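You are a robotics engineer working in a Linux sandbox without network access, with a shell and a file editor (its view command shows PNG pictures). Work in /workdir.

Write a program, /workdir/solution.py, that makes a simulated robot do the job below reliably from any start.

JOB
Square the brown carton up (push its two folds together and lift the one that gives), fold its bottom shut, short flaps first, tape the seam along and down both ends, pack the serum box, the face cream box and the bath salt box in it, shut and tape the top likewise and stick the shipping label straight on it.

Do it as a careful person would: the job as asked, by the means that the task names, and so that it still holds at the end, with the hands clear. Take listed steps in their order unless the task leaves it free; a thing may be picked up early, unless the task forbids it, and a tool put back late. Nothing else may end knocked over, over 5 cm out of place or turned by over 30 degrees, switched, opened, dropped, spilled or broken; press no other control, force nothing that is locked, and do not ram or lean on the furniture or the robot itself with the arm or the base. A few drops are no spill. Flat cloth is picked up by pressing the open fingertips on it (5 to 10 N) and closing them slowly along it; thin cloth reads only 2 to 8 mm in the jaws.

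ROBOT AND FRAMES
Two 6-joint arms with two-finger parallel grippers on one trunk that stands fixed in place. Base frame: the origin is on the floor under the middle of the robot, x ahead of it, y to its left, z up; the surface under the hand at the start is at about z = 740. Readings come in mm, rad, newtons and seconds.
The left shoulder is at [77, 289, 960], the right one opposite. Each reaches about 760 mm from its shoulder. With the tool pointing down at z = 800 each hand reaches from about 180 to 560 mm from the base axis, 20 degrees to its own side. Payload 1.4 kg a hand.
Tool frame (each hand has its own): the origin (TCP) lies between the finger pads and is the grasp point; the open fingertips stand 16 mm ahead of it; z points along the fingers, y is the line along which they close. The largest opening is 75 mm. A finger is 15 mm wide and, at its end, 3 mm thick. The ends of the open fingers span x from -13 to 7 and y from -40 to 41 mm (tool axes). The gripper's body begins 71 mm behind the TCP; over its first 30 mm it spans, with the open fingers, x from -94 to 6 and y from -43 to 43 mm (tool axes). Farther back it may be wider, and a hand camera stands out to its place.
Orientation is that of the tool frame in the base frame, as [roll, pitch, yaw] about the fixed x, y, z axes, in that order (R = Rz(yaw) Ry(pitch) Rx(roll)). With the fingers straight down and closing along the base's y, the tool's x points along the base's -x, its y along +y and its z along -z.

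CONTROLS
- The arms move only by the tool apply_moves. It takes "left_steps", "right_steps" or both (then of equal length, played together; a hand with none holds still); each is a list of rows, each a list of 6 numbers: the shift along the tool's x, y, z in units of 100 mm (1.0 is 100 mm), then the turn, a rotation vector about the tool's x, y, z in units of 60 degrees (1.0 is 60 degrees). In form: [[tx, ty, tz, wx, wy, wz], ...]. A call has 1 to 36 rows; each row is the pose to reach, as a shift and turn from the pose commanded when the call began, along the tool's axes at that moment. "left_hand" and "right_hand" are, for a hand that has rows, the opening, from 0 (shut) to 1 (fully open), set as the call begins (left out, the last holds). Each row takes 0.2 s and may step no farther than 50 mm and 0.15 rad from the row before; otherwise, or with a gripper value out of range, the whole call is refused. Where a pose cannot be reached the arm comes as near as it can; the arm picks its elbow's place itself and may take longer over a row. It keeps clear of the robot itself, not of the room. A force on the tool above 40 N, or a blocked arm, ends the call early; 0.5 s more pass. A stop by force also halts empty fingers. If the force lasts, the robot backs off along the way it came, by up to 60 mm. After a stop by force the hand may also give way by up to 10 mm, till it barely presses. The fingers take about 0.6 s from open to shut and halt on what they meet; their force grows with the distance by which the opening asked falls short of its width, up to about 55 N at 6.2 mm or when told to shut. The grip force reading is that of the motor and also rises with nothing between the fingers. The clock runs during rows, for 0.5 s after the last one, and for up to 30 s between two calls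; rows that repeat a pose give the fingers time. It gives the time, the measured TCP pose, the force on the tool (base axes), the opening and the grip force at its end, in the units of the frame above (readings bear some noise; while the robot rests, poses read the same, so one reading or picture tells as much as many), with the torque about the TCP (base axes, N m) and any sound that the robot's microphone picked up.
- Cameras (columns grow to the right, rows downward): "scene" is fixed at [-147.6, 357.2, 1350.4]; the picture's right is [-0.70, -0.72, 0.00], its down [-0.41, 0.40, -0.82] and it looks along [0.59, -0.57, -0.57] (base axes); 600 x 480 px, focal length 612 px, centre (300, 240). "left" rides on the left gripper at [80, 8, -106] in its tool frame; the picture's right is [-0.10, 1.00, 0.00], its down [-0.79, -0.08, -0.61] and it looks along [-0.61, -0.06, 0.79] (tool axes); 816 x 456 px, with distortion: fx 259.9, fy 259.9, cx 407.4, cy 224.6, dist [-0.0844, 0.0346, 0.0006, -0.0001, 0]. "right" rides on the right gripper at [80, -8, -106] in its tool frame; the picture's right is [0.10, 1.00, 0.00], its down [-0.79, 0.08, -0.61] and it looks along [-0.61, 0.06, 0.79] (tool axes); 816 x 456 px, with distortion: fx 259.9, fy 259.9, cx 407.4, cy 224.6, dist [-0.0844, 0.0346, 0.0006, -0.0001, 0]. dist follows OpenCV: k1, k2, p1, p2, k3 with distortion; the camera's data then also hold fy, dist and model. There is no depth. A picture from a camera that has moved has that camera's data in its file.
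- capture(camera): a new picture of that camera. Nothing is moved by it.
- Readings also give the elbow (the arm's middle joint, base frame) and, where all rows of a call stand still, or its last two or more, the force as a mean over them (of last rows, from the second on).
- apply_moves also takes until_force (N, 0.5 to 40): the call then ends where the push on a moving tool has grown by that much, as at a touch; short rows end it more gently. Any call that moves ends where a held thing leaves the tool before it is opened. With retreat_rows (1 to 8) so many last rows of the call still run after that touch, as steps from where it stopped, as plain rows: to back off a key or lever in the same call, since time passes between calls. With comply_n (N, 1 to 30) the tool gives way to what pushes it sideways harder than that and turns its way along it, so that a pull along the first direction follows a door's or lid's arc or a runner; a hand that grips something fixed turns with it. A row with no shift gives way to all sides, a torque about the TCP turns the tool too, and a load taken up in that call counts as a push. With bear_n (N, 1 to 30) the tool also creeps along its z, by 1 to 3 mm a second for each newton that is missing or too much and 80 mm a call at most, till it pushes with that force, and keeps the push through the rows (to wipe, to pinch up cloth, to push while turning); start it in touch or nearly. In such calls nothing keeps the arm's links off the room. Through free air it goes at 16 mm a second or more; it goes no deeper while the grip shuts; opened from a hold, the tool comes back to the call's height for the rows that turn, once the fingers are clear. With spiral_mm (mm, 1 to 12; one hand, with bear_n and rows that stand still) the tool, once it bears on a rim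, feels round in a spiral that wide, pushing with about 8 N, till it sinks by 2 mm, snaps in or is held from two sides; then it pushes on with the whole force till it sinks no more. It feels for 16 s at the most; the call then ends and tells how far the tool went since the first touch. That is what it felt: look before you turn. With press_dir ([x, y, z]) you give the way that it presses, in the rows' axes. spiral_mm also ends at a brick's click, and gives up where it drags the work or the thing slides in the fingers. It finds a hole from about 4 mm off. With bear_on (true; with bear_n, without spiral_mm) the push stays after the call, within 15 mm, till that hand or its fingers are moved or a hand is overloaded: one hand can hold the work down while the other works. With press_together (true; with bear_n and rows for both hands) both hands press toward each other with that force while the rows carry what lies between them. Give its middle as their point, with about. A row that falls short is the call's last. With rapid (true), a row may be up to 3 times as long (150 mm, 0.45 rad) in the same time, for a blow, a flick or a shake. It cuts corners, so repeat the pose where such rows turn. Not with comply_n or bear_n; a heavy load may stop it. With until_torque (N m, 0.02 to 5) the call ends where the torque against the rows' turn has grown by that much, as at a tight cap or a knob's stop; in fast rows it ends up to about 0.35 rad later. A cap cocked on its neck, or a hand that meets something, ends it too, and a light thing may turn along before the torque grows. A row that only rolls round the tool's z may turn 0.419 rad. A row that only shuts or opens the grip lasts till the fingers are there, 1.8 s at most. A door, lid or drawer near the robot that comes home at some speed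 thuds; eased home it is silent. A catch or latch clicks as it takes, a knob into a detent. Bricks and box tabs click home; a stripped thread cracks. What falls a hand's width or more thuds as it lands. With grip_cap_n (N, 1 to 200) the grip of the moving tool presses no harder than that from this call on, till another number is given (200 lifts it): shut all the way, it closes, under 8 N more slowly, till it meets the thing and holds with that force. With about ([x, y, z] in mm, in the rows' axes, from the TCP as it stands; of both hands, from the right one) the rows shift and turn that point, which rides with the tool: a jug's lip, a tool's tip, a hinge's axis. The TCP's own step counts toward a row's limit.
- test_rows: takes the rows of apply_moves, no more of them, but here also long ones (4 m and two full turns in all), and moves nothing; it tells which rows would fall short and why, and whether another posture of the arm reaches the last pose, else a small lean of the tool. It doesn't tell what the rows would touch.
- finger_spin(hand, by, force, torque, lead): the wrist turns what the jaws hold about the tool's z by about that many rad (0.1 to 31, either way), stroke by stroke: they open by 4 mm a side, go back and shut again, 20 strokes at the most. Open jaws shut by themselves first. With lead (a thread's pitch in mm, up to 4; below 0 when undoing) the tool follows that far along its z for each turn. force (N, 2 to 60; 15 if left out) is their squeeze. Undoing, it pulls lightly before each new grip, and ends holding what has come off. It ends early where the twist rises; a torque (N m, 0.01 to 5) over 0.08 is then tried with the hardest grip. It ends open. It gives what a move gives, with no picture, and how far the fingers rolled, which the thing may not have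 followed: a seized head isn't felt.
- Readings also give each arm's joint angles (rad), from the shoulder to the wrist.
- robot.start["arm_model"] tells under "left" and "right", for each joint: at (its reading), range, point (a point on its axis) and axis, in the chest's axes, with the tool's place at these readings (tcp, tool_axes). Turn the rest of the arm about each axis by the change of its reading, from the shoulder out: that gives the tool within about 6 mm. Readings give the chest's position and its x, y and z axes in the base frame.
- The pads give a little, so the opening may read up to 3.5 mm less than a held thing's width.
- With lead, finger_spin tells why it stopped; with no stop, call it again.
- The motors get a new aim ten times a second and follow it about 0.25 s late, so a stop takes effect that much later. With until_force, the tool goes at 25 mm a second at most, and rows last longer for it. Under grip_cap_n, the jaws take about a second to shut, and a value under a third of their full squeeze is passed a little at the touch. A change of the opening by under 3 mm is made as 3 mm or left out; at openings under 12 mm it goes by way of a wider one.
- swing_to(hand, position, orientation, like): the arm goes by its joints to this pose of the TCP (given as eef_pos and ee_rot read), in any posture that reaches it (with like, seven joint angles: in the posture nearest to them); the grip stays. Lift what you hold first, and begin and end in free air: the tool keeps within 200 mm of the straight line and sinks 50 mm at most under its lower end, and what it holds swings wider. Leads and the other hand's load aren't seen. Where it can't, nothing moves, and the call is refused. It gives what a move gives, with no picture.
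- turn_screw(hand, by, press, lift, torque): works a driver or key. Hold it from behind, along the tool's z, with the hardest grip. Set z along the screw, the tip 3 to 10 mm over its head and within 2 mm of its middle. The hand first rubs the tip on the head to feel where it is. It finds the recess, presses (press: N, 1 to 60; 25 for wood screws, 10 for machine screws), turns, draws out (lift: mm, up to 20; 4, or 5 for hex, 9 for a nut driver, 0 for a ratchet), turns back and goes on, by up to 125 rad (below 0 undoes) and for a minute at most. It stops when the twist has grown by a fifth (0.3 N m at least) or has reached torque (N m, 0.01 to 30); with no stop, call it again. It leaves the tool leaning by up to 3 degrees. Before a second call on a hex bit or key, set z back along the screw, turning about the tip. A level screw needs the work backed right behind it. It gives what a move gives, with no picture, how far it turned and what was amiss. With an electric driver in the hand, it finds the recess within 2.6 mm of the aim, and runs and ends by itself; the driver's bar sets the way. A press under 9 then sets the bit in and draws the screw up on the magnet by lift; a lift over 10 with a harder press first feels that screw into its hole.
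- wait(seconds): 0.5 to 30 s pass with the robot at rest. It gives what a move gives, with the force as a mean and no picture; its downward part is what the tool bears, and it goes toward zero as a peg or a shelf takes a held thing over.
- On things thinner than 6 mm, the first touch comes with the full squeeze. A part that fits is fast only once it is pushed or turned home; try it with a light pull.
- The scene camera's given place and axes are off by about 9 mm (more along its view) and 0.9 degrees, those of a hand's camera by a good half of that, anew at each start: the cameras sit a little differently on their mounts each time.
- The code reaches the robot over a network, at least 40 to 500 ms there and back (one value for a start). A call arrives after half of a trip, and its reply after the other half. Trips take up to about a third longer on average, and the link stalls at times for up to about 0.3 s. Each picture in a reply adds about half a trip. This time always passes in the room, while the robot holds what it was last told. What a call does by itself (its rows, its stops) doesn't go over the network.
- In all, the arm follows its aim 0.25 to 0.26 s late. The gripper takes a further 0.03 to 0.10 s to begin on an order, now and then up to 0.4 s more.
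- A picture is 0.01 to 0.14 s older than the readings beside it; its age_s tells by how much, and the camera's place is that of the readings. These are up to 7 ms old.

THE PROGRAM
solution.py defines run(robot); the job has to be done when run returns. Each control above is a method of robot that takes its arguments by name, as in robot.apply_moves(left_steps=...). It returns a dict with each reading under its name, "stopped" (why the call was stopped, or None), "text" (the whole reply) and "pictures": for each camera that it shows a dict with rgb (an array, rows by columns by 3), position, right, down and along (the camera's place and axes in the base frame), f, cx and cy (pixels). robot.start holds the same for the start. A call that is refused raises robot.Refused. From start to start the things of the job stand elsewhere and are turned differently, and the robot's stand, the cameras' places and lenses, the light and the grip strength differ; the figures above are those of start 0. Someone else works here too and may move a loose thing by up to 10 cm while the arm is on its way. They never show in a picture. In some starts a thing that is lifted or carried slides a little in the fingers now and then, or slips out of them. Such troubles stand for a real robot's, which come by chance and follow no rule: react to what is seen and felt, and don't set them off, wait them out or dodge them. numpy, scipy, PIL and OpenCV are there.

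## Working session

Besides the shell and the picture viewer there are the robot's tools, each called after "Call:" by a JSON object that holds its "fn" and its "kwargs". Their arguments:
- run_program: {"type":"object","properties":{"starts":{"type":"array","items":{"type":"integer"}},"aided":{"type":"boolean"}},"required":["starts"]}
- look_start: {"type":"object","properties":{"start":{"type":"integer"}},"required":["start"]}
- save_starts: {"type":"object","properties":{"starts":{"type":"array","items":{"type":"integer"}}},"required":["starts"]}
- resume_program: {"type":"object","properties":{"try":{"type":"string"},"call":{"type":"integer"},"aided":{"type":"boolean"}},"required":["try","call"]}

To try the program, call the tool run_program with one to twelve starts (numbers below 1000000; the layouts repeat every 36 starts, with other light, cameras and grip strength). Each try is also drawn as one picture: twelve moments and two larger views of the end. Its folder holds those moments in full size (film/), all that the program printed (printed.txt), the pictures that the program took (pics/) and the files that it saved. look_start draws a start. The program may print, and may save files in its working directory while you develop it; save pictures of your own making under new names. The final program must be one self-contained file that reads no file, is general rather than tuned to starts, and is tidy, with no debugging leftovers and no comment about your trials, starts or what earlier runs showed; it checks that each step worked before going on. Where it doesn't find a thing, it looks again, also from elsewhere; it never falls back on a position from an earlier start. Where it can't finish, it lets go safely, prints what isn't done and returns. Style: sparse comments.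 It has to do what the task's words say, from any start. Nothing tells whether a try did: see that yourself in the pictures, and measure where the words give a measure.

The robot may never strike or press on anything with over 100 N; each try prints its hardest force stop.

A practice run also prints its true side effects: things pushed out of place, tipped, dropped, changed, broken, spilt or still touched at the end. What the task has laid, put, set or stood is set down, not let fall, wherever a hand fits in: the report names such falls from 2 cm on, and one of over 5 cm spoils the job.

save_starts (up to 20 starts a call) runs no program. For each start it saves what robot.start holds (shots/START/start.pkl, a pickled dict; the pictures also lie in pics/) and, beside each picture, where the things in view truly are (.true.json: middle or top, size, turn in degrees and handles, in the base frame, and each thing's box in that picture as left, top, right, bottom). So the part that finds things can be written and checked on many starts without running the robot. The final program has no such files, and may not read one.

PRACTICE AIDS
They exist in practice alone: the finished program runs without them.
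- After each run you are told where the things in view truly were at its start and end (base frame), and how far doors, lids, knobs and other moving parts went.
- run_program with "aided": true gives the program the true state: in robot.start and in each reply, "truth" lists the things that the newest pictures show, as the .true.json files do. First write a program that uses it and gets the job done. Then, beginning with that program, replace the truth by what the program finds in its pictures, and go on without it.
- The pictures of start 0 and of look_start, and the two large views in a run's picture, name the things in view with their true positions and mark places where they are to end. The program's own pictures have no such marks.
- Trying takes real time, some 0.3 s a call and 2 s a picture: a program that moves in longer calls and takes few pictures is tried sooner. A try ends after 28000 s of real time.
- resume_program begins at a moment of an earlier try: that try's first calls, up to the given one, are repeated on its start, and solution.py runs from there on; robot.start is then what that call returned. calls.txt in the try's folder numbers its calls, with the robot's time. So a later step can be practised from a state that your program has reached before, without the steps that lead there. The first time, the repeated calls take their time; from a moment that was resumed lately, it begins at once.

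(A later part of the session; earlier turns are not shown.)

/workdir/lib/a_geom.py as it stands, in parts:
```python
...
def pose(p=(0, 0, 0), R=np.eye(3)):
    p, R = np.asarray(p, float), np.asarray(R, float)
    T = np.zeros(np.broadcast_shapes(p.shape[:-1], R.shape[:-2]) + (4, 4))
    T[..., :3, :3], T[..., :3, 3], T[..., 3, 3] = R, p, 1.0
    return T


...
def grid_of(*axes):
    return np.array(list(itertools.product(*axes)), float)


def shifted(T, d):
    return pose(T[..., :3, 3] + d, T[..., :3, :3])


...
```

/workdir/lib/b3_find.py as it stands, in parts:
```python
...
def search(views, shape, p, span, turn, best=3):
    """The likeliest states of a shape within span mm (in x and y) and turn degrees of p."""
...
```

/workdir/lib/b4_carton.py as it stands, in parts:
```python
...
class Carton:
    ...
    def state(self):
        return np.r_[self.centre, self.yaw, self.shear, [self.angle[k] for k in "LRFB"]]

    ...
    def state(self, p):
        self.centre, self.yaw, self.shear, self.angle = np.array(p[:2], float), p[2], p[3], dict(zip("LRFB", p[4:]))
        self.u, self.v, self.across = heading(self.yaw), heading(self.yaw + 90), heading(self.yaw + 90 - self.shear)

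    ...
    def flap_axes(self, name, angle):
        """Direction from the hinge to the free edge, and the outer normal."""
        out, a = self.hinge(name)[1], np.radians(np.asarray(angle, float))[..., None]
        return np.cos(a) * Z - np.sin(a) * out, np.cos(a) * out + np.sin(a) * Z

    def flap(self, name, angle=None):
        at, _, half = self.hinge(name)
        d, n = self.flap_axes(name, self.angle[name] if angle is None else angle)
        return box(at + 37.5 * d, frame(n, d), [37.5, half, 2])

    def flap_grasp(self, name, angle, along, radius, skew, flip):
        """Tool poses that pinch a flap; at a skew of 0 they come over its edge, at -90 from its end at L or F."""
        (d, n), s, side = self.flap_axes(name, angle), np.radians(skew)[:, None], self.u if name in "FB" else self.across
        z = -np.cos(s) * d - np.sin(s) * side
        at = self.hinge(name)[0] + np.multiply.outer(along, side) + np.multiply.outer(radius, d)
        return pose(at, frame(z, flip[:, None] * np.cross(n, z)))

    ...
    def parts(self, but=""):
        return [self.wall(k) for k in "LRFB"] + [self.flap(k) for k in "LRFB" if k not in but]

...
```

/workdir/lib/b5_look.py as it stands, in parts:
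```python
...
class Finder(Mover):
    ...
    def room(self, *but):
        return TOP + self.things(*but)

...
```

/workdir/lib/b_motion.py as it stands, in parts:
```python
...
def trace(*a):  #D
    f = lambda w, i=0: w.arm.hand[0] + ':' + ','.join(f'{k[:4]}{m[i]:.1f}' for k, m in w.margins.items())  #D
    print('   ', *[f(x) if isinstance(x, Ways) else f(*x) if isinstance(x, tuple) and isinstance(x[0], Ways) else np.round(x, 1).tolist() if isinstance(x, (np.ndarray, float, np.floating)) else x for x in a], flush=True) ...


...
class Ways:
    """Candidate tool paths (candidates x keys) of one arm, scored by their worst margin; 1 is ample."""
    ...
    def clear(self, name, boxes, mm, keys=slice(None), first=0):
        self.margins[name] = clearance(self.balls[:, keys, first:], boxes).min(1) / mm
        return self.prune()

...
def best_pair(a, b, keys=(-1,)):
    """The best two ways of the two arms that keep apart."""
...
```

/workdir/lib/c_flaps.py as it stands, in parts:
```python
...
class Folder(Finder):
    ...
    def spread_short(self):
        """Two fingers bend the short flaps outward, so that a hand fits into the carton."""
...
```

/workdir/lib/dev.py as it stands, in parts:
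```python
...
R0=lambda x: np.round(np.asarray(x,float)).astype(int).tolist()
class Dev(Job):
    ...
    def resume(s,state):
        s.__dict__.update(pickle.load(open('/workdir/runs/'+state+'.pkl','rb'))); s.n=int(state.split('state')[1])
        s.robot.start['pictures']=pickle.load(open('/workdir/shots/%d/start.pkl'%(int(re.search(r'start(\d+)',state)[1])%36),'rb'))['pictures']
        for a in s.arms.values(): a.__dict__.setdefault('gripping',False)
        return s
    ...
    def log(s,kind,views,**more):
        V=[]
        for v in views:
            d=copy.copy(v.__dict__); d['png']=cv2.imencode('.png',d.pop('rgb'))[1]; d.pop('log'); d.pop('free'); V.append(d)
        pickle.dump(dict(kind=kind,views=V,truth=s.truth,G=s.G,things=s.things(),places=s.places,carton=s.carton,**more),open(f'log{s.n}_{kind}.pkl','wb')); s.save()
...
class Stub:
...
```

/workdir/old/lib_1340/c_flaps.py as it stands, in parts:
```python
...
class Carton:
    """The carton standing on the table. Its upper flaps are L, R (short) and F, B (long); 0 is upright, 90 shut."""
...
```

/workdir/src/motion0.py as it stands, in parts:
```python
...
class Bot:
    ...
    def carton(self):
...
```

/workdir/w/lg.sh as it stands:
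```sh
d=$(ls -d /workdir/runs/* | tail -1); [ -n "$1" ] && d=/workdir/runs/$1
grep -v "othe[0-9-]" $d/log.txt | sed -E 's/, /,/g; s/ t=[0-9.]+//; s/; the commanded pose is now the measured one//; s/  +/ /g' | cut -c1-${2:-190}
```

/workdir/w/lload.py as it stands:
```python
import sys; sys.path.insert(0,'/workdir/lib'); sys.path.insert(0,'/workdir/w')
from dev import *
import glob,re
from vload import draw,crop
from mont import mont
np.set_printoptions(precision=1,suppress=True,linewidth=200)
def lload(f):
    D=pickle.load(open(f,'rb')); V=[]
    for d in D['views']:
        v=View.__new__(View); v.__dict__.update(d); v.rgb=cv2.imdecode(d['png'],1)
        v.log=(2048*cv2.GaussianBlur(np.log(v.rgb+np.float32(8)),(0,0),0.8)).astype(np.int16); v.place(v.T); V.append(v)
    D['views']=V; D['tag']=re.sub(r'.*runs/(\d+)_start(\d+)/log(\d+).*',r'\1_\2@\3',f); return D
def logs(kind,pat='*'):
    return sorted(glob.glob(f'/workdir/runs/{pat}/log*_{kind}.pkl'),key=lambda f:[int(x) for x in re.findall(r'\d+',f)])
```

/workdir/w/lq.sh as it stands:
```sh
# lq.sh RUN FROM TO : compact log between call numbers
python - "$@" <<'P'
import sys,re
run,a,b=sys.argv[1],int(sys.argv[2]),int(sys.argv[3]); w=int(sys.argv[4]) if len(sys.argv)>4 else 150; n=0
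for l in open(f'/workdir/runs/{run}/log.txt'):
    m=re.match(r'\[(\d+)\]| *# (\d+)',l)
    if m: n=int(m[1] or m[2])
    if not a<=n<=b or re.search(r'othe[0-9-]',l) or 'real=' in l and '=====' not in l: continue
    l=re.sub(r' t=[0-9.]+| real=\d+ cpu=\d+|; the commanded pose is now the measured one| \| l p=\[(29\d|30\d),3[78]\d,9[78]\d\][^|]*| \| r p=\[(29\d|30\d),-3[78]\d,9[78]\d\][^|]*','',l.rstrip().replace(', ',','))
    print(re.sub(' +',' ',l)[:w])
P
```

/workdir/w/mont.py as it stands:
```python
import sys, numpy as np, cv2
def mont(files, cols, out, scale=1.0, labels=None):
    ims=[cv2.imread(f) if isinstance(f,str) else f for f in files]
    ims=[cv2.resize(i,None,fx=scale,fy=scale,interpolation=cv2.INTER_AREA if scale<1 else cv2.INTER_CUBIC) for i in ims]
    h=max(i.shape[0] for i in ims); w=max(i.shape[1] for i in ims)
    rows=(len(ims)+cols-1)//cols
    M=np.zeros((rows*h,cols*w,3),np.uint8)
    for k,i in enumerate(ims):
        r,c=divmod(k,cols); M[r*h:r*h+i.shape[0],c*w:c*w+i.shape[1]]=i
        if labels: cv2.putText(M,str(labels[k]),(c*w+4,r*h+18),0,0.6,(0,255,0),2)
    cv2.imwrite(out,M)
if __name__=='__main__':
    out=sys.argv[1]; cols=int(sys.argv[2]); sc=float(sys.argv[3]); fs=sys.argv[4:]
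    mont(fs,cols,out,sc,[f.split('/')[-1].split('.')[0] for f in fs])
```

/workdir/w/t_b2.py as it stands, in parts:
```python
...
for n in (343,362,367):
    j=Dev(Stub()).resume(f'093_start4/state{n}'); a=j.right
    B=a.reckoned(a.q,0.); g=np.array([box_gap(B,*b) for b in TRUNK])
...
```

View /workdir/w/a.png

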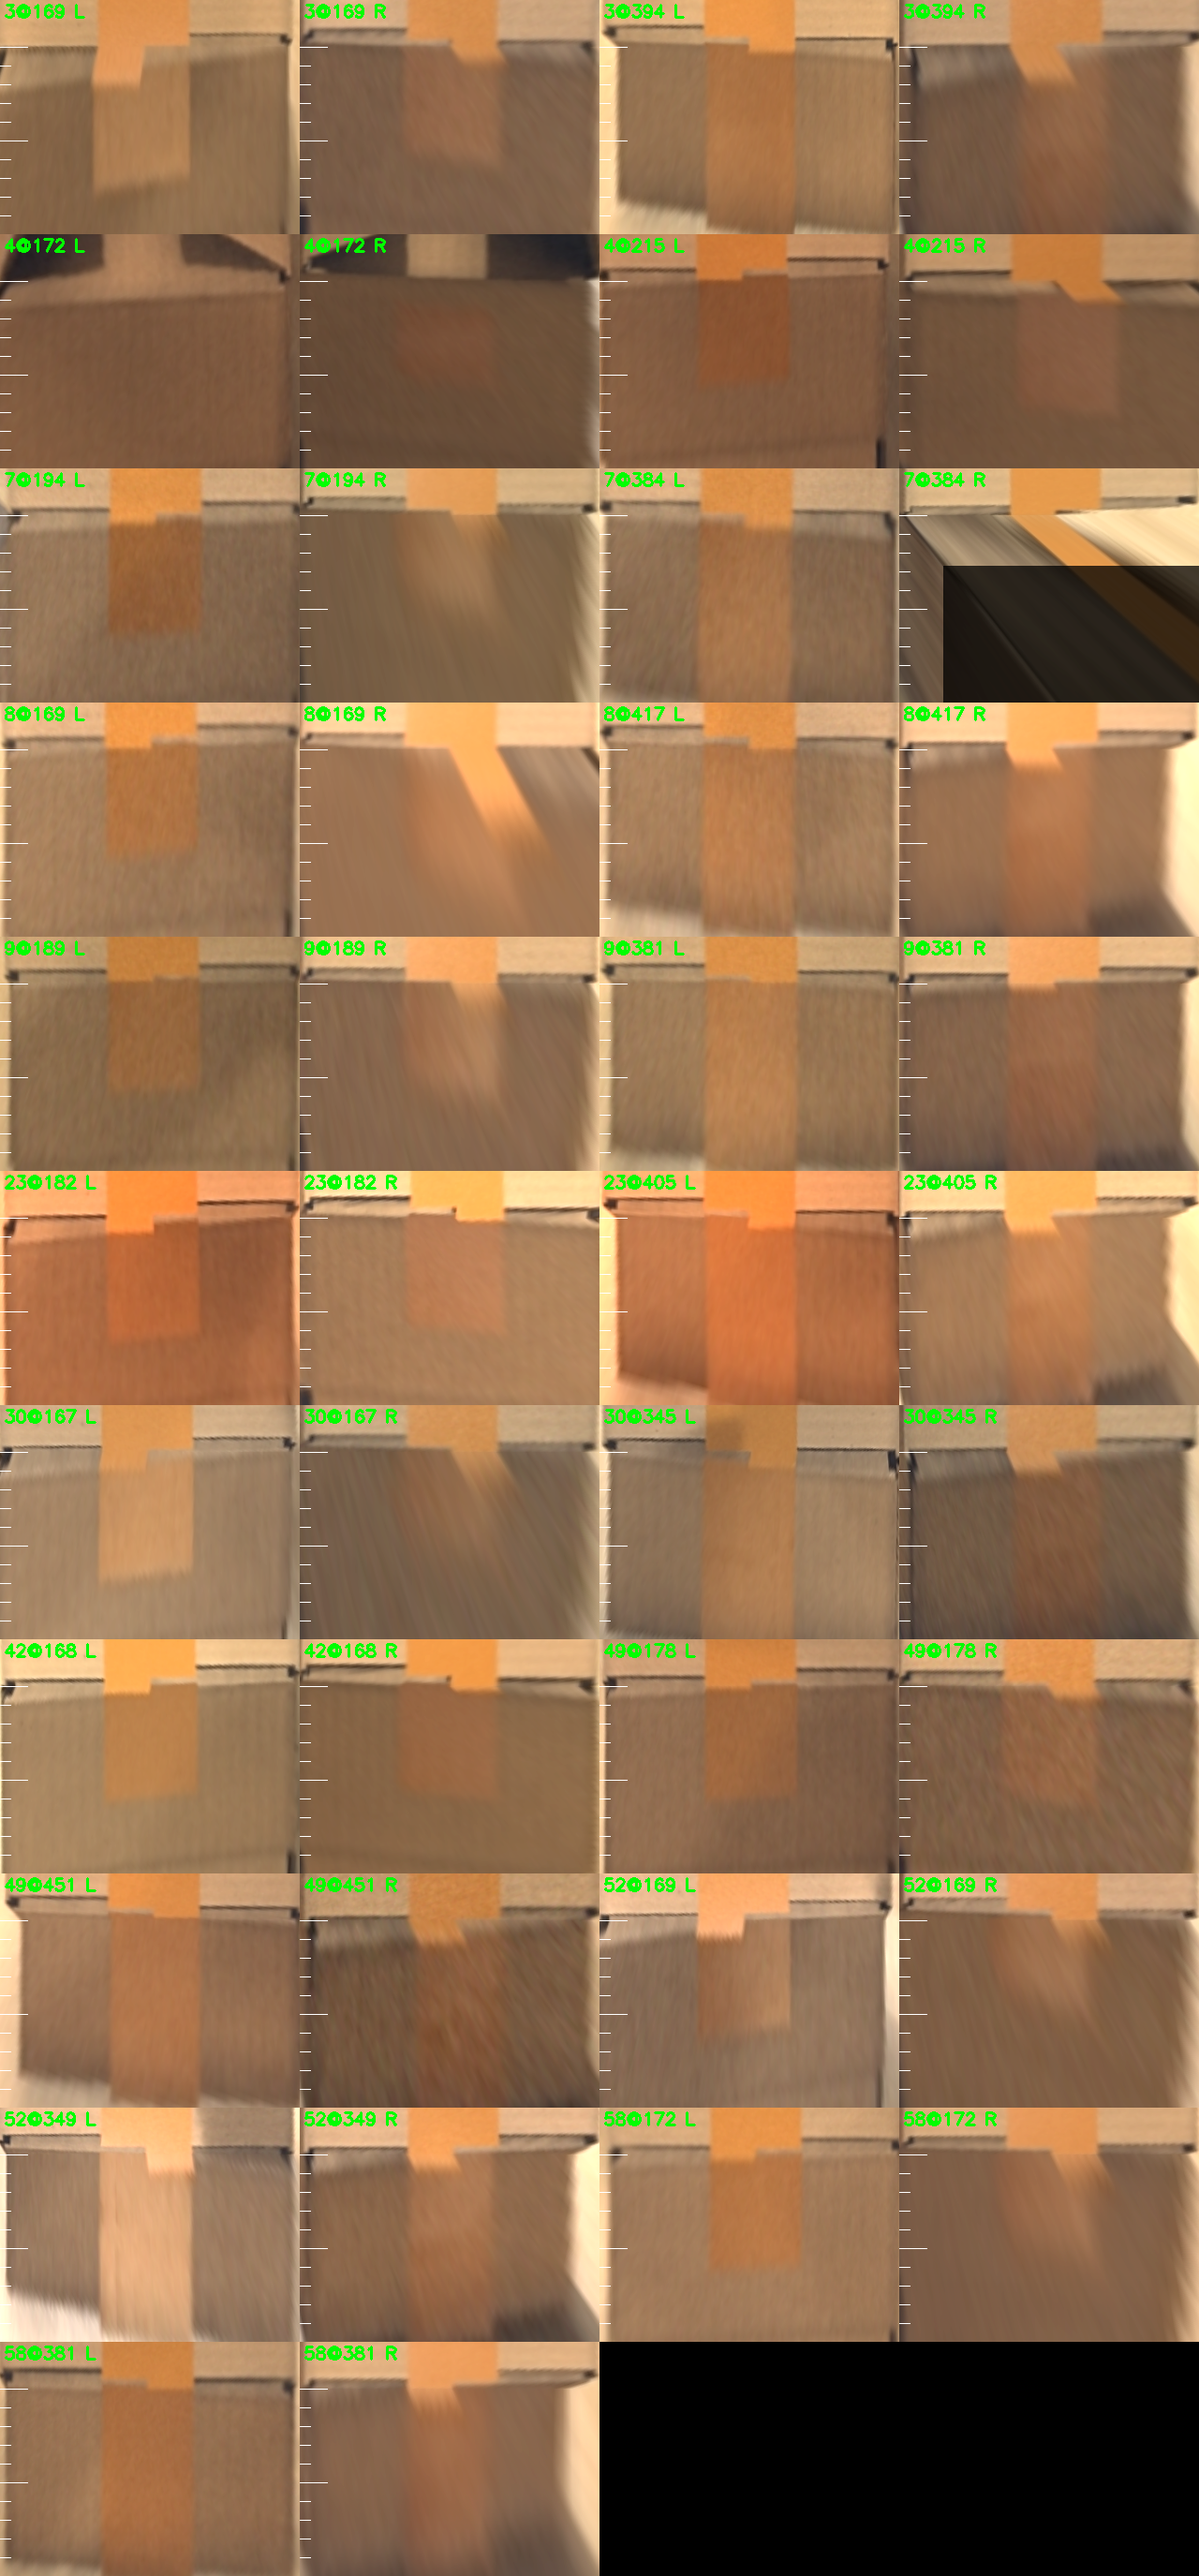

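View /workdir/runs/093_start49/film.png

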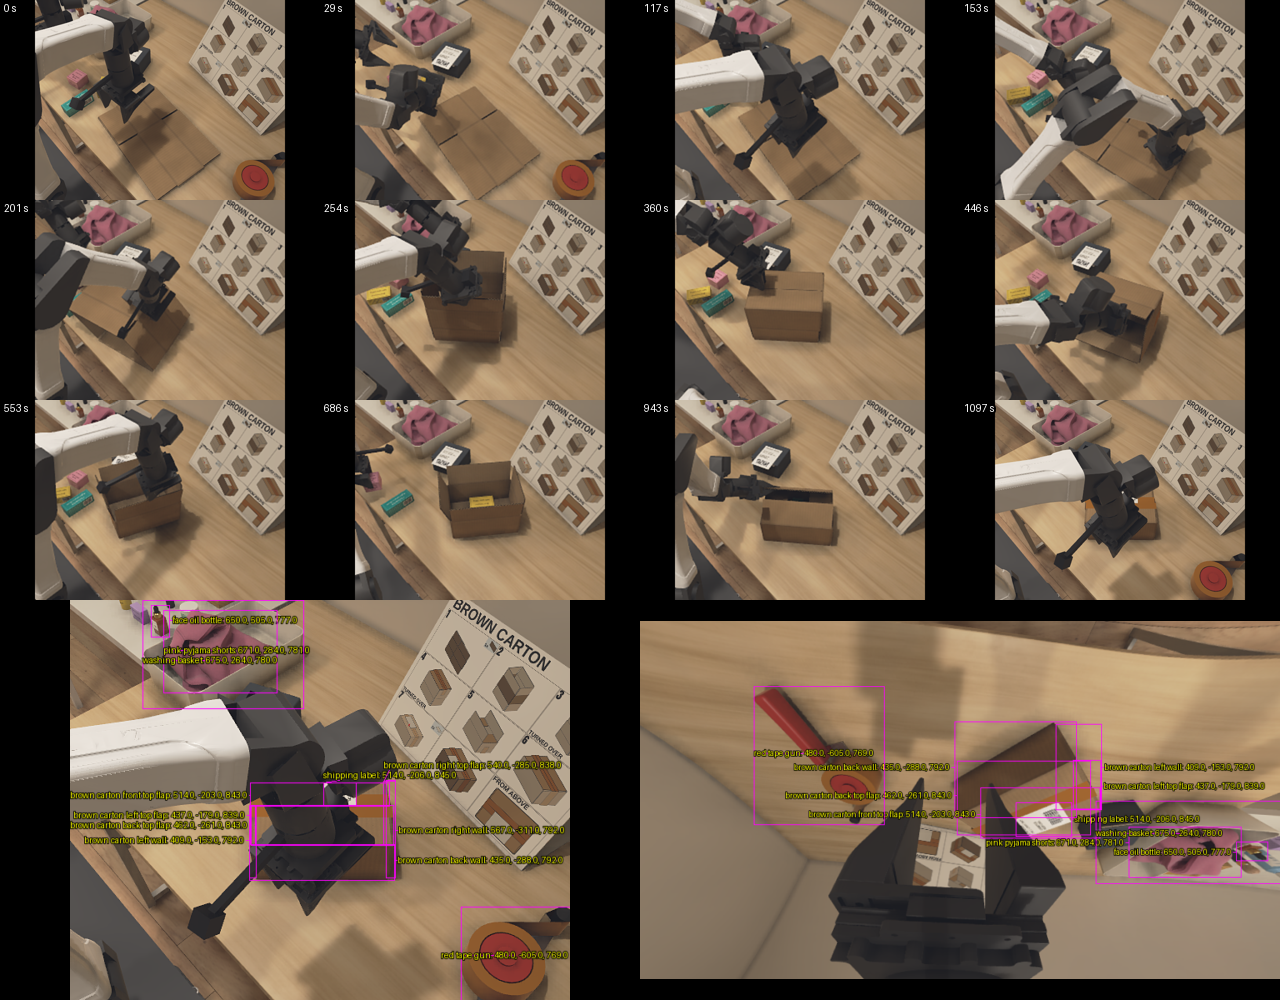

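```bash
cd /workdir; bash w/lq.sh 093_start4 140 175 170 | grep -v "^ way"; for s in 3 7 8 9 23 30 42 49 52 58; do echo -n "$s: "; grep -E "^\[[0-9]+\] t=" runs/093_start$s/log.txt | sed -E 's/^\[[0-9]+\] t=[0-9.]+ //; s/real=.*===== (....).*/#\1/; s/ \|.*//' | grep -vE "^(track|pinched|creased|touch|astride|99|halfway|held|down|flap held|gun gr|pinch$|gripped|further|label)" | tr '\n' ',' ; echo; done
```

```text
[140] track Carton [455,-251,-45,3,88,89,44,47] err [0,0,0,1,-1,-1,-1,0] 0.54 173 1
[140] ===== taping its bottom
[142] spot gun 50 [321,-723,11] err [4,-2,1] [0.69,44.0,0.56]
[144] gun gripped| r p=[268,-750,761] e=[-2,0,-1]/0 W=[0,0,0] o=21.8
[147] confirm [1,-1,0] 0.66 63 true [0,0,0]
[148] halfway | l p=[403,-195,948] e=[2,-1,-2]/0 W=[-1,0,-6] o=75.0 | r p=[270,-750,843] e=[0,1,1]/0 W=[0,0,0] o=21.8
[149] held | l p=[406,-191,931] e=[5,3,-2]/2 W=[0,-2,-12] o=25.7 | r p=[270,-750,843] e=[0,1,1]/0 W=[0,0,0] o=21.8
[151] roller 163 5 -72 beta 84 skew 0 0 F [0,-1,1]
[152] roller 120 2 -66 beta 86 skew 0 0 F [-5,0,1]
[153] heard: rip roller 121 2 -21 beta 85 skew 0 0 F [-5,0,1]
[154] roller 47 1 16 beta 87 skew 0 0 F [-1,0,-8]
[157] beside | l p=[462,-162,927] e=[-1,2,-6]/1 W=[0,1,-11] o=0.0 | r p=[508,-295,1131] e=[2,-2,2]/1 W=[-1,0,-8] o=21.8
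 # 158 heard: snap
[159] heard: snap roller -143 0 -14 beta 37 skew 0 0 F [1,1,0]
[160] roller -118 -12 -11 beta 35 skew -2 2 F [4,1,0]
[161] roller -107 -10 -76 beta 35 skew -1 2 F [2,-1,1]
[162] roller -164 1 25 beta 60 skew 0 0 F [0,-1,1]
[169] spot gun 50 [330,-728,10] err [4,-1,2] [0.59,36.0,0.57]
[172] track Carton [476,-292,-42,2,89,91,38,54] err [3,2,0,0,0,1,-3,1] 0.46 179 2
[172] TAPE [0.05,0.0,0.83]
[174] confirm [-5,-2,-1] 0.69 60 true [-3,-2,0]
3: #find,#squa,dragged,dragged,shove 30 25,136,stands,#fold,led,in,#tapi,beside,#turn,lying,stands,#pack,led,spread,led,spread,led,spread,led,grip,spread,grip,grip,grip,#fold,in,#tapi,beside,#stic,#sett,#layi,#putt,#clea,
7: #find,#squa,grip,dragged,dragged,dragged,shove 30 26,136,stands,#fold,led,in,#tapi,beside,#turn,lying,stands,#pack,led,spread,led,spread,grip,grip,grip,grip,grip,#fold,in,#tapi,beside,#stic,#sett,#layi,#putt,#clea,
8: #find,#squa,grip,dragged,shove 30 23,136,stands,#fold,led,in,#tapi,beside,#turn,lying,stands,#pack,led,spread,led,spread,led,spread,led,grip,grip,spread,grip,grip,grip,grip,#fold,in,#tapi,beside,#stic,#sett,#layi,#putt,#clea,
9: #find,#squa,dragged,dragged,dragged,shove 30 24,136,stands,#fold,led,in,#tapi,beside,#turn,lying,stands,#pack,led,spread,grip,grip,grip,grip,grip,grip,#fold,in,#tapi,beside,#stic,#sett,#layi,#putt,#clea,
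23: #find,#squa,grip,dragged,dragged,shove 30 25,136,stands,#fold,led,in,#tapi,beside,#turn,lying,stands,#pack,led,spread,led,spread,led,spread,led,grip,spread,grip,grip,grip,#fold,in,#tapi,beside,#stic,#sett,#layi,#putt,#clea,
30: #find,#squa,dragged,shove 30 23,136,stands,#fold,led,in,#tapi,beside,#turn,lying,stands,#pack,led,spread,grip,grip,grip,grip,grip,grip,#fold,in,#tapi,beside,#stic,#sett,#layi,#putt,#clea,
42: #find,#squa,grip,dragged,shove 30 25,136,stands,#fold,led,in,#tapi,beside,#turn,lying,stands,#pack,led,spread,led,grip,spread,grip,grip,#fold,in,#tapi,#lett,#sett,#layi,#putt,#clea,
49: #find,#squa,grip,dragged,dragged,shove 30 25,136,stands,#fold,led,in,#tapi,beside,#turn,lying,stands,#pack,led,spread,led,spread,led,spread,led,grip,spread,grip,grip,spread,grip,grip,#fold,led,in,in,#tapi,led,beside,#stic,#sett,#layi,#putt,#clea,
52: #find,#squa,grip,dragged,shove 30 23,136,stands,#fold,led,in,#tapi,beside,#turn,lying,stands,#pack,led,spread,grip,grip,grip,grip,grip,grip,#fold,in,#tapi,beside,#stic,#sett,#layi,#putt,#clea,
58: #find,#squa,grip,dragged,shove 30 25,136,stands,#fold,led,in,#tapi,beside,#turn,lying,stands,#pack,led,spread,led,grip,grip,grip,grip,grip,grip,grip,#fold,in,#tapi,beside,#stic,#sett,#layi,#putt,#clea,
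```

```bash
cd /workdir; for s in 3 4 7 8 9 23 30 42 49 52 58; do echo -n "$s: "; grep -E "roller" runs/093_start$s/log.txt | sed -E 's/^\[[0-9]+\] //; s/ beta.*//; s/heard: //g; s/ ?roller//; s/, /+/g; s/^ *(16[0-9]|15[0-9]) .*/\n     /' | tr '\n' '|' | sed 's/||*/|/g'; echo; done; bash w/lq.sh 093_start49 205 425 150 | grep -E "track|spread|led|pack|down|in \|"| cut -c1-130
```

```text
3: |     | 120 0 -66|rip 120 2 -19|rip+rip 42 -3 13|rip+rip+rip+rip -142 1 -12|rip -121 -8 -11|rip -118 -3 -77|snap -169 3 28|     |rip 123 3 -63|rip+snap+rip 123 6 -15|rip+rip 45 -4 13|rip+rip+rip+rip -140 1 -12|rip -121 -10 -14|rip+snap+rip -121 -4 -79|snap -167 3 27|
4: |     | 120 2 -66|rip 121 2 -21| 47 1 16|snap -143 0 -14| -118 -12 -11| -107 -10 -76| -164 1 25|     | 123 0 -68|rip 124 3 -22|rip 45 -2 15|rip+rip+rip+rip -138 2 -14|rip -117 -9 -9|rip -115 -6 -78| -163 0 24|
7: |     | 122 1 -63|rip 123 2 -18|rip 42 -5 13|rip+rip+rip+rip -140 0 -14|rip -123 -5 -12|rip -122 -2 -78| -168 2 29|     |rip 123 1 -67|rip+snap+rip 122 4 -19|rip+rip 45 -3 12|rip+rip+rip+rip -138 -1 -13|rip -123 -6 -14|rip+snap+rip -123 -2 -79|rip+snap -169 1 26|
8: |     | 120 -1 -68|rip 119 2 -22|rip 57 1 16|rip+rip+rip+rip+rip -141 2 -12|rip -123 -4 -13|rip -122 0 -78|snap -170 4 30|     |rip 121 2 -65|rip+snap+rip 121 5 -19|rip+rip 61 1 16|rip+rip+rip+rip+rip -141 1 -12|rip -126 -5 -12|rip+snap+rip -127 0 -79|snap -173 3 27|
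9: |     | 115 -2 -71|rip 116 0 -23|rip+rip 44 0 13|rip+rip+rip+rip -146 -1 -12|rip -124 -9 -12|rip -124 -1 -77| -168 1 25|     |rip 120 1 -61|snap+rip 121 3 -13|rip 41 -8 12|rip+rip+rip+rip -139 0 -13|rip -122 -8 -13|rip+snap+rip -122 1 -78|snap -166 0 26|
23: |     | 122 1 -65|rip 121 1 -20|rip+rip 44 -2 13|rip+rip+rip+rip -140 0 -13|rip -120 -8 -10|rip -120 -1 -78|snap -166 1 30|     |rip 121 1 -70|rip+snap+rip 120 5 -21|rip+rip 51 2 15|rip+rip+rip+rip+rip -141 0 -13|rip -125 -5 -13|rip+snap+rip -125 -2 -79|snap -171 3 27|
30: |     | 120 -2 -68|rip 119 0 -22|rip+rip 46 -3 12|rip+rip+rip+rip -141 1 -13|rip -121 -8 -11|rip -120 -1 -78|snap -167 2 28|     |rip 121 1 -65|rip+snap+rip 120 4 -20|rip+rip 48 -1 12|rip+rip+rip+rip -139 0 -12|rip -122 -8 -14|rip+snap+rip -122 0 -80|snap -167 1 25|
42: |     | 120 1 -63|rip 119 -1 -22|rip+rip 46 -1 12|rip+rip+rip+rip -141 2 -13|rip -124 -4 -10|rip -124 1 -76|snap -168 1 26|
49: |     | 118 -1 -64|rip 118 -1 -17|rip+rip 43 -6 12|rip+rip+rip+rip -146 2 -13|rip -123 -8 -9|rip -122 -1 -75|snap -170 2 26|     |rip 119 -1 -73|rip+snap+rip 119 6 -25|rip 55 -1 10|rip+rip+rip+rip+rip -143 0 -12|rip -122 -10 -12|rip+snap+rip -122 -2 -78|snap -167 4 27|
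52: |     | 119 2 -63|rip 119 -1 -19|rip+rip 42 -4 13|rip+rip+rip+rip -142 2 -13|rip -123 -6 -10|rip -123 0 -77| -169 3 28|     |rip 121 2 -66|rip+snap+rip 121 3 -21|rip+rip 51 0 15|rip+rip+rip+rip -141 -1 -14|rip -124 -7 -12|rip+snap+rip -124 0 -76|snap -170 2 29|
58: |     | 117 0 -63|rip 118 -1 -19|rip+rip 46 -2 14|rip+rip+rip+rip -145 2 -12|rip -126 -4 -10|rip -126 2 -77| -173 3 28|     |rip 121 2 -70|rip+snap+rip 121 3 -22|rip+rip 60 3 17|rip+rip+rip+rip+rip -140 0 -13|rip -128 -4 -15|rip+snap+rip -127 0 -76|rip+snap -172 1 25|
[206] led | l p=[512,-135,891] e=[-3,-2,-3]/1 W=[0,1,1] o=2.6 | r p=[429,-295,891] e=[-2,1,-3]/1 W=[-1,0,1] o=3.0
[211] track Carton [487,-235,-45,-2,0,-1,-13,-12] err [4,0,-1,-1,-1,-1,-1,-1] 0.58 135 1
[215] spread | l p=[410,-146,912] e=[-4,-2,2]/1 W=[1,0,0] o=0.0 | r p=[554,-311,892] e=[4,-4,2]/2 W=[-1,1,0] o=0.0
[219] track Carton [469,-172,-29,-1,-9,-3,-11,-14] err [4,-1,0,1,-1,-1,0,-3] 0.69 131 1
[224] led| r p=[426,-295,893] e=[-3,0,-1]/1 W=[0,0,0] o=3.0
[229] track Carton [486,-231,-44,-1,-9,-2,-11,-14] err [6,0,0,1,-1,0,0,-3] 0.53 153 1
[233] spread | l p=[410,-141,911] e=[-2,1,1]/1 W=[1,-1,-1] o=0.0 | r p=[554,-301,888] e=[2,0,-2]/1 W=[-2,0,2] o=0.0
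[237] track Carton [466,-162,-23,-1,-10,0,-9,-14] err [4,-2,0,0,-2,-1,1,-3] 0.69 128 1
[242] led| r p=[430,-294,893] e=[-2,-1,-1]/0 W=[0,0,0] o=3.0
[247] track Carton [486,-233,-44,-2,-9,3,-7,-17] err [3,-3,0,0,-1,3,2,-6] 0.49 154 1
[251] spread | l p=[410,-141,910] e=[-2,2,0]/1 W=[1,-1,-1] o=0.0 | r p=[554,-304,889] e=[3,-1,-1]/1 W=[-2,0,1] o=0.0
[255] track Carton [466,-163,-25,-1,-11,0,-8,-14] err [2,-1,0,0,-1,0,1,-3] 0.68 130 1
[260] led| r p=[431,-294,893] e=[-1,-1,-2]/0 W=[0,0,1] o=3.0
[265] track Carton [489,-230,-44,-1,-10,1,-8,-13] err [4,0,0,1,-1,0,0,-2] 0.56 156 1
 pack bath salt box r:reac1.7,trun3.4,room1.3,into1.3 r:reac1.4,trun16.2,cart0.4
 pack bath salt box r:reac1.7,trun3.4,room1.3,into1.3 r:reac1.4,trun16.2,cart0.4
[273] down| r p=[507,-205,779] e=[-7,-1,-5]/1 W=[0,0,-1] o=49.6
[278] track Carton [486,-230,-44,-2,-9,0,-6,-15] err [1,0,0,0,1,-1,2,-4] 0.52 157 1
[282] spread | l p=[410,-142,913] e=[-1,-1,3]/1 W=[0,0,-1] o=0.0 | r p=[556,-301,891] e=[2,-1,-1]/1 W=[-1,0,1] o=0.0
[286] track Carton [501,-228,-38,-2,-17,-5,-9,-14] err [2,-2,0,0,1,-3,0,-3] 0.6 156 1
 pack face cream box r:reac-0.1,trun8.0,room2.1,into-0.4 r:reac1.5,trun16.2,cart-0.8
[294] down | l p=[285,135,777] e=[-3,0,-1]/1 W=[0,0,-1] o=54.8
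 pack face cream box r:reac1.2,trun1.7,room2.1,into1.3 r:reac0.7,trun16.2,cart-0.1
[304] down| r p=[491,-241,780] e=[-1,-2,-2]/1 W=[0,0,-1] o=54.4
[309] track Carton [503,-228,-38,-1,-19,-3,-8,-14] err [5,-1,0,0,-1,-1,1,-3] 0.53 163 1
[313] spread | l p=[417,-152,912] e=[-2,2,-2]/0 W=[0,0,0] o=0.0 | r p=[576,-289,888] e=[0,2,-3]/0 W=[-1,0,1] o=0.0
[318] track Carton [504,-228,-38,-2,-19,-11,-11,-12] err [4,1,0,0,-1,-1,-2,-1] 0.62 132 1
 pack serum box r:reac3.2,trun0.5,room1.8,into1.2 r:reac0.6,trun16.2,cart0.7
[326] down | l p=[310,35,772] e=[-3,0,-3]/1 W=[0,0,-1] o=37.4
 pack serum box r:reac3.5,trun8.0,room1.8,into1.3 r:reac0.7,trun16.2,cart1.3
[336] down| r p=[482,-253,817] e=[-4,-2,-6]/1 W=[0,0,0] o=37.7
[341] track Carton [505,-234,-38,-1,-20,-10,-9,-17] err [5,-4,0,0,-2,0,0,-6] 0.41 170 5
[346] led| r p=[429,-295,892] e=[-2,-2,-2]/1 W=[0,0,1] o=3.0
[351] track Carton [485,-238,-45,-2,-19,-9,-6,-16] err [3,-5,0,0,-1,0,2,-5] 0.55 151 1
[358] track Carton [485,-237,-45,-1,-19,-10,-6,-16] err [2,-4,0,0,-1,-1,2,-5] 0.56 112 1
[361] in | l p=[386,-180,858] e=[1,3,44]/1 W=[2,-8,-14] o=75.1 | r p=[553,-352,831] e=[16,-11,15]/5 W=[-1,1,-6] o=74.7
[368] track Carton [466,-241,-48,-2,-12,5,-4,-19] err [-3,-6,0,0,1,-2,4,-8] 0.57 119 1
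[373] in | l p=[371,-184,822] e=[3,-3,8]/1 W=[0,0,-4] o=75.1 | r p=[517,-336,820] e=[-4,3,5]/1 W=[1,-1,-4] o=74.7
[381] track Carton [473,-237,-49,-2,90,92,-8,-11] err [4,-1,0,0,0,0,0,0] 0.62 164 1
[394] track Carton [474,-233,-49,-1,88,91,-9,48] err [6,4,0,0,-2,-1,-1,2] 0.58 166 1
[408] track Carton [471,-238,-50,-2,90,93,46,47] err [3,-2,0,0,0,1,0,1] 0.52 170 1
[413] led| r p=[458,-153,877] e=[-5,-3,-2]/1 W=[3,0,-1] o=2.6
[419] track Carton [484,-234,-46,-2,91,92,46,45] err [2,-1,0,0,1,0,0,-1] 0.69 160 1
```

```bash
cd /workdir/w; grep -n "heard: snap" ../runs/093_start{7,9,52,58}/log.txt | grep -v roller | cut -c1-100; cat > t_sp.py <<'E'
from lload import *
import c_flaps
class Stop(Exception): pass
for run in sorted(glob.glob('/workdir/runs/09[23]_*')):
    L=open(run+'/log.txt').read().split('\n')
    for i,l in enumerate(L):
        if re.search(r'\] t=\S+ spread',l):
            n=[int(x[1:x.index(']')]) for x in L[:i] if ' track ' in x][-1]
            before=[x for x in L[:i] if ' track ' in x][-1]; after=[x for x in L[i:] if ' track ' in x][0]
            g=lambda x: (np.array(eval(x[x.index('Carton')+7:x.index(' err')])),eval(x[x.index('err')+4:].split(']')[0]+']') if 'err [' in x else [0]*8)
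            try: (b,eb),(a,ea)=g(before),g(after)
            except Exception as e: continue
            b=b-eb; a=a-ea
            j=Dev(Stub()).resume(run.split('/')[-1]+f'/state{n}'); j.stands={ON_BOTTOM:b[:3]}; j.berth=35
            j.carton=Carton(b+eb,ON_BOTTOM,**dict(zip('LRFB',(b+eb)[4:]))); c=j.carton
            got={}
            def rf(o,goals): got.update(goals); raise Stop
            j.reach_flaps=rf; j.centre=lambda *a:None
            with contextlib.redirect_stdout(None), contextlib.suppress(Stop): j.spread_short()
            M=np.c_[c.u,c.v,Z]
            print(run[-10:].replace('_start','_'),n,'err',R0(np.r_[eb[:2],0]@M)[:2],'LR',b[4:6],'>',a[4:6],'moved',R0(np.r_[a[:2]-b[:2],0]@M)[:2],a[2]-b[2],*[f'{k} z{R0(10*got[k][:3,2]@M)} y{R0(10*got[k][:3,1]@M)}'.replace(', ',',') for k in 'LR'])
E
python t_sp.py
```

```text
../runs/093_start7/log.txt:114:   # 186  heard: snap
../runs/093_start9/log.txt:107:   # 181  heard: snap
../runs/093_start9/log.txt:228:   # 362  heard: snap, rip
../runs/093_start9/log.txt:235:   # 371  heard: snap
../runs/093_start52/log.txt:96:   # 161  heard: snap
../runs/093_start52/log.txt:210:   # 339  heard: snap
../runs/093_start58/log.txt:95:   # 164  heard: snap
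092_0 315 err [1, 1] LR [ 1 -1] > [-8 -9] moved [-51, 34] 17 L z[3,-3,-9] y[-9,-3,-2] R z[5,3,-8] y[1,9,4]
92_11 217 err [1, 1] LR [0 0] > [-6 -9] moved [-58, 33] 18 L z[3,-7,-7] y[9,0,4] R z[6,2,-8] y[3,9,4]
92_17 255 err [2, -1] LR [1 0] > [-4  0] moved [-61, 27] 13 L z[3,-7,-7] y[9,0,4] R z[5,4,-8] y[1,9,4]
92_17 273 err [1, -1] LR [-5  0] > [-5 -1] moved [-62, 25] 19 L z[3,-7,-7] y[9,0,4] R z[4,1,-9] y[5,8,3]
92_17 291 err [1, -1] LR [-5 -1] > [-10  -1] moved [-12, 31] 15 L z[3,-7,-7] y[9,0,4] R z[4,1,-9] y[5,8,3]
92_32 281 err [3, -3] LR [0 0] > [-1  1] moved [-64, 16] 17 L z[3,-7,-7] y[9,0,4] R z[5,4,-8] y[1,9,4]
92_32 300 err [1, -1] LR [-1  1] > [-10  -2] moved [-10, 28] 16 L z[3,-7,-7] y[9,0,4] R z[4,1,-9] y[5,8,3]
92_32 318 err [1, -1] LR [-10  -2] > [-11  -1] moved [-59, 38] 17 L z[3,-7,-7] y[9,0,4] R z[4,1,-9] y[5,8,3]
92_32 359 err [3, -1] LR [-11  -1] > [-12   2] moved [-45, 27] 14 L z[3,-7,-7] y[9,0,4] R z[4,1,-9] y[5,8,3]
92_32 378 err [1, -1] LR [-11   2] > [-12  -2] moved [-9, 32] 16 L z[3,-7,-7] y[9,0,4] R z[4,1,-9] y[5,8,3]
92_32 396 err [1, -1] LR [-12  -1] > [-14  -1] moved [-4, 27] 14 L z[3,-7,-7] y[9,0,4] R z[4,1,-9] y[5,8,3]
92_32 437 err [1, -1] LR [-14  -2] > [-14  -3] moved [-15, 36] 14 L z[3,-7,-7] y[9,0,4] R z[4,1,-9] y[5,8,3]
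92_32 455 err [3, -1] LR [-14  -2] > [-18  -3] moved [13, 12] 7 L z[3,-7,-7] y[9,0,4] R z[4,1,-9] y[5,8,3]
092_5 224 err [8, 0] LR [1 0] > [-4  1] moved [-56, 14] 15 L z[3,-7,-7] y[9,0,4] R z[5,4,-8] y[1,9,4]
092_5 243 err [6, -1] LR [-4  1] > [-12  -9] moved [0, 1] 0 L z[3,-7,-7] y[9,0,4] R z[4,1,-9] y[5,8,3]
092_9 254 err [4, 2] LR [1 0] > [-14  -1] moved [8, 3] 3 L z[3,-7,-7] y[9,0,4] R z[3,3,-9] y[-9,4,-1]
93_23 214 err [3, 0] LR [1 0] > [-1 -1] moved [-58, 40] 20 L z[3,-9,-3] y[8,0,6] R z[5,3,-8] y[-2,9,3]
93_23 234 err [1, -1] LR [-1 -1] > [-6 -1] moved [-43, 31] 18 L z[3,-9,-3] y[8,0,6] R z[5,3,-8] y[-2,9,3]
93_23 254 err [4, 1] LR [-6 -1] > [-6 -1] moved [-55, 34] 16 L z[3,-9,-3] y[8,0,6] R z[5,3,-8] y[-2,9,3]
93_23 286 err [3, 1] LR [-6 -1] > [-13  -9] moved [6, 4] 2 L z[3,-9,-3] y[8,0,6] R z[5,3,-8] y[-2,9,3]
093_3 201 err [5, 1] LR [1 0] > [-2 -1] moved [-58, 35] 18 L z[3,-9,-3] y[8,0,6] R z[5,3,-8] y[1,9,4]
093_3 221 err [4, 0] LR [-2  0] > [-3 -1] moved [-59, 38] 20 L z[3,-9,-3] y[8,0,6] R z[5,3,-8] y[1,9,4]
093_3 241 err [5, 1] LR [-2  0] > [-3 -1] moved [-58, 54] 35 L z[3,-9,-3] y[8,0,6] R z[5,3,-8] y[1,9,4]
093_3 278 err [1, 4] LR [-3 -1] > [-9 -8] moved [7, 3] 3 L z[3,-9,-3] y[8,0,6] R z[5,3,-8] y[1,9,4]
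93_30 200 err [1, -1] LR [2 0] > [-12  -7] moved [1, 2] 1 L z[3,-7,-7] y[7,-3,6] R z[5,3,-8] y[-2,9,3]
093_4 261 err [-1, 1] LR [0 0] > [ 1 -1] moved [27, 13] 10 L z[3,-9,-3] y[5,-1,8] R z[5,3,-8] y[1,9,4]
093_4 279 err [-1, 2] LR [ 1 -1] > [-13  -3] moved [4, 28] 12 L z[3,-9,-3] y[5,-1,8] R z[4,1,-9] y[5,8,3]
093_4 323 err [1, 1] LR [-13  -3] > [-16  -9] moved [7, 2] 1 L z[3,-9,-3] y[5,-1,8] R z[5,3,-8] y[1,9,4]
93_42 206 err [3, 0] LR [1 0] > [-3 -2] moved [-57, 35] 18 L z[3,-9,-3] y[8,0,6] R z[5,3,-8] y[1,9,4]
93_42 237 err [0, 0] LR [-2 -2] > [-11 -10] moved [-3, 3] 2 L z[3,-9,-3] y[8,0,6] R z[5,3,-8] y[-2,9,3]
93_49 211 err [3, 3] LR [1 0] > [-8 -2] moved [-58, 33] 15 L z[3,-9,-3] y[8,0,6] R z[5,3,-8] y[1,9,4]
93_49 229 err [4, 4] LR [-8 -2] > [-8  1] moved [-62, 39] 21 L z[3,-9,-3] y[8,0,6] R z[5,3,-8] y[-2,9,3]
93_49 247 err [4, 0] LR [-8  0] > [-10   0] moved [-61, 36] 19 L z[3,-9,-3] y[8,0,6] R z[5,3,-8] y[-2,9,3]
93_49 278 err [1, 1] LR [-10   1] > [-18  -2] moved [7, 13] 6 L z[3,-9,-3] y[8,0,6] R z[5,3,-8] y[-2,9,3]
93_49 309 err [5, 2] LR [-18  -2] > [-18 -10] moved [3, 0] 0 L z[3,-5,-8] y[7,-4,5] R z[5,3,-8] y[-1,10,3]
93_52 202 err [3, -1] LR [1 0] > [-11 -10] moved [-2, 2] 1 L z[3,-3,-9] y[8,-4,4] R z[6,1,-8] y[4,8,4]
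93_58 205 err [4, -1] LR [1 0] > [-4 -2] moved [-59, 32] 16 L z[3,-9,-3] y[8,0,6] R z[5,3,-8] y[1,9,4]
093_7 227 err [3, 0] LR [0 0] > [0 2] moved [-43, 30] 15 L z[3,-9,-3] y[8,0,6] R z[5,3,-8] y[1,9,4]
093_7 245 err [1, 0] LR [0 2] > [-9 -7] moved [5, 1] 1 L z[3,-9,-3] y[8,0,6] R z[4,1,-9] y[5,8,3]
093_8 204 err [7, 2] LR [1 0] > [-4 -1] moved [-65, 35] 26 L z[3,-3,-9] y[8,-4,4] R z[5,3,-8] y[1,9,4]
093_8 224 err [8, 1] LR [-3 -1] > [-5  1] moved [-64, 41] 19 L z[3,-3,-9] y[8,-4,4] R z[6,1,-8] y[4,8,4]
093_8 242 err [7, 0] LR [-5  2] > [-6 -1] moved [-43, 29] 19 L z[3,-7,-7] y[9,-1,4] R z[5,3,-8] y[-2,9,3]
093_8 290 err [8, 1] LR [-6 -1] > [-13  -9] moved [7, 4] 3 L z[3,-7,-7] y[9,-1,4] R z[5,3,-8] y[-2,9,3]
093_9 222 err [5, 2] LR [1 0] > [-12 -10] moved [-1, -4] -2 L z[3,-9,-3] y[8,0,6] R z[5,3,-8] y[-2,9,3]
```

```bash
cd /workdir/w; cat > t_sp2.py <<'E'
from lload import *
def ways(self,hand,name,bends=()):
    c, angles = self.carton, (self.carton.angle[name], *bends)
    goal = c.at(np.r_[self.stand, min(c.shear, 0) if bends else c.shear, c.state[4:]])
    grid = grid_of(range(-50, 51, 25), (56,), range(-75, 76, 15), (1, -1))
    T = [c.flap_grasp(name, angles[0], *grid.T)] + [goal.flap_grasp(name, a, *grid.T) for a in angles]
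    off = [shifted(K @ pose([0, 0, -28]), 42 * state.flap_axes(name, a)[0]) for K, state, a in ((T[0], c, angles[0]), (T[-1], goal, angles[-1]))]
    w = Ways(self.arms[hand], np.stack([off[0], *T, off[1]], 1), 34)
    w.bonus -= 0.005 * (np.abs(grid[:, 0]) + np.abs(grid[:, 2]))[w.index]
    w.clear("carton", c.parts(name), 12, [0, 1]).clear("flap", [c.flap(name)], 12, [1], PALM).clear("room", self.room(), 25).clear("bent",goal.parts(name),12,slice(2,None))
    w.grid=grid
    return w
for r,n in (('49',211),('4',261),('42',206),('8',204),('23',214),('9',222)):
    j=Dev(Stub()).resume(f'093_start{r}/state{n}'); print(r,j.stand)
    for bends in ((-16,-32,-32,-11),):
        W=[ways(j,FOLDER[k],k,bends) for k in 'LR']
        for w in W: trace(w,w.grid[w.index[0]])
        try: best_pair(*W,(0,1,2))
        except Failed: print('fail')
E
python t_sp2.py
```

```text
49 [ 490. -232.  -45.]
    l:reac-3.3,trun13.6,cart0.3,flap-1.2,room3.9,bent0.3 [-50.0, 56.0, 45.0, 1.0]
    r:reac1.1,trun16.2,cart1.5,flap1.3,room3.8,bent1.5 [0.0, 56.0, -60.0, -1.0]
    pair 164 l:reac-3.3,trun13.6,cart0.3,flap-1.2,room3.9,bent0.3 r:reac1.1,trun16.2,cart1.5,flap1.3,room3.8,bent1.5
fail
4 [ 452. -276.  -45.]
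    l:reac-2.7,trun12.4,cart-1.0,flap-1.2,room1.1,bent-2.0 [-50.0, 56.0, 75.0, 1.0]
    r:reac1.5,trun16.2,cart1.7,flap1.3,room2.6,bent1.7 [0.0, 56.0, -60.0, -1.0]
    pair 180 l:reac-2.7,trun12.4,cart-1.0,flap-1.2,room1.1,bent-2.0 r:reac1.5,trun16.2,cart1.7,flap1.3,room2.6,bent1.7
fail
42 [ 476. -254.  -45.]
    l:reac-3.2,trun12.5,cart-0.4,flap-1.2,room2.3,bent-1.1 [-50.0, 56.0, 60.0, 1.0]
    r:reac1.0,trun16.2,cart1.5,flap1.3,room3.0,bent1.5 [0.0, 56.0, -60.0, -1.0]
    pair 183 l:reac-3.2,trun12.5,cart-0.4,flap-1.2,room2.3,bent-1.1 r:reac1.0,trun16.2,cart1.5,flap1.3,room3.0,bent1.5
fail
8 [ 490. -210.  -45.]
    l:reac-2.8,trun13.4,cart0.5,flap-0.9,room3.9,bent0.4 [-50.0, 56.0, 45.0, 1.0]
    r:reac1.7,trun16.2,cart1.7,flap1.3,room3.0,bent1.7 [0.0, 56.0, -60.0, -1.0]
    pair 155 l:reac-2.8,trun13.4,cart0.5,flap-0.9,room3.9,bent0.4 r:reac1.7,trun16.2,cart1.7,flap1.3,room3.0,bent1.7
fail
23 [ 476. -232.  -45.]
    l:reac-2.6,trun13.2,cart0.3,flap-0.7,room3.2,bent0.3 [-50.0, 56.0, 45.0, 1.0]
    r:reac1.8,trun16.2,cart1.4,flap1.3,room3.2,bent1.4 [0.0, 56.0, -60.0, -1.0]
    pair 139 l:reac-2.6,trun13.2,cart0.3,flap-0.7,room3.2,bent0.3 r:reac1.8,trun16.2,cart1.4,flap1.3,room3.2,bent1.4
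fail
9 [ 490. -232.  -45.]
    l:reac-3.2,trun12.9,cart-0.6,flap-1.2,room3.1,bent-1.2 [-50.0, 56.0, 60.0, 1.0]
    r:reac1.0,trun16.2,cart1.7,flap1.3,room2.3,bent1.7 [0.0, 56.0, -60.0, -1.0]
    pair 178 l:reac-3.2,trun12.9,cart-0.6,flap-1.2,room3.1,bent-1.2 r:reac1.0,trun16.2,cart1.7,flap1.3,room2.3,bent1.7
fail
```

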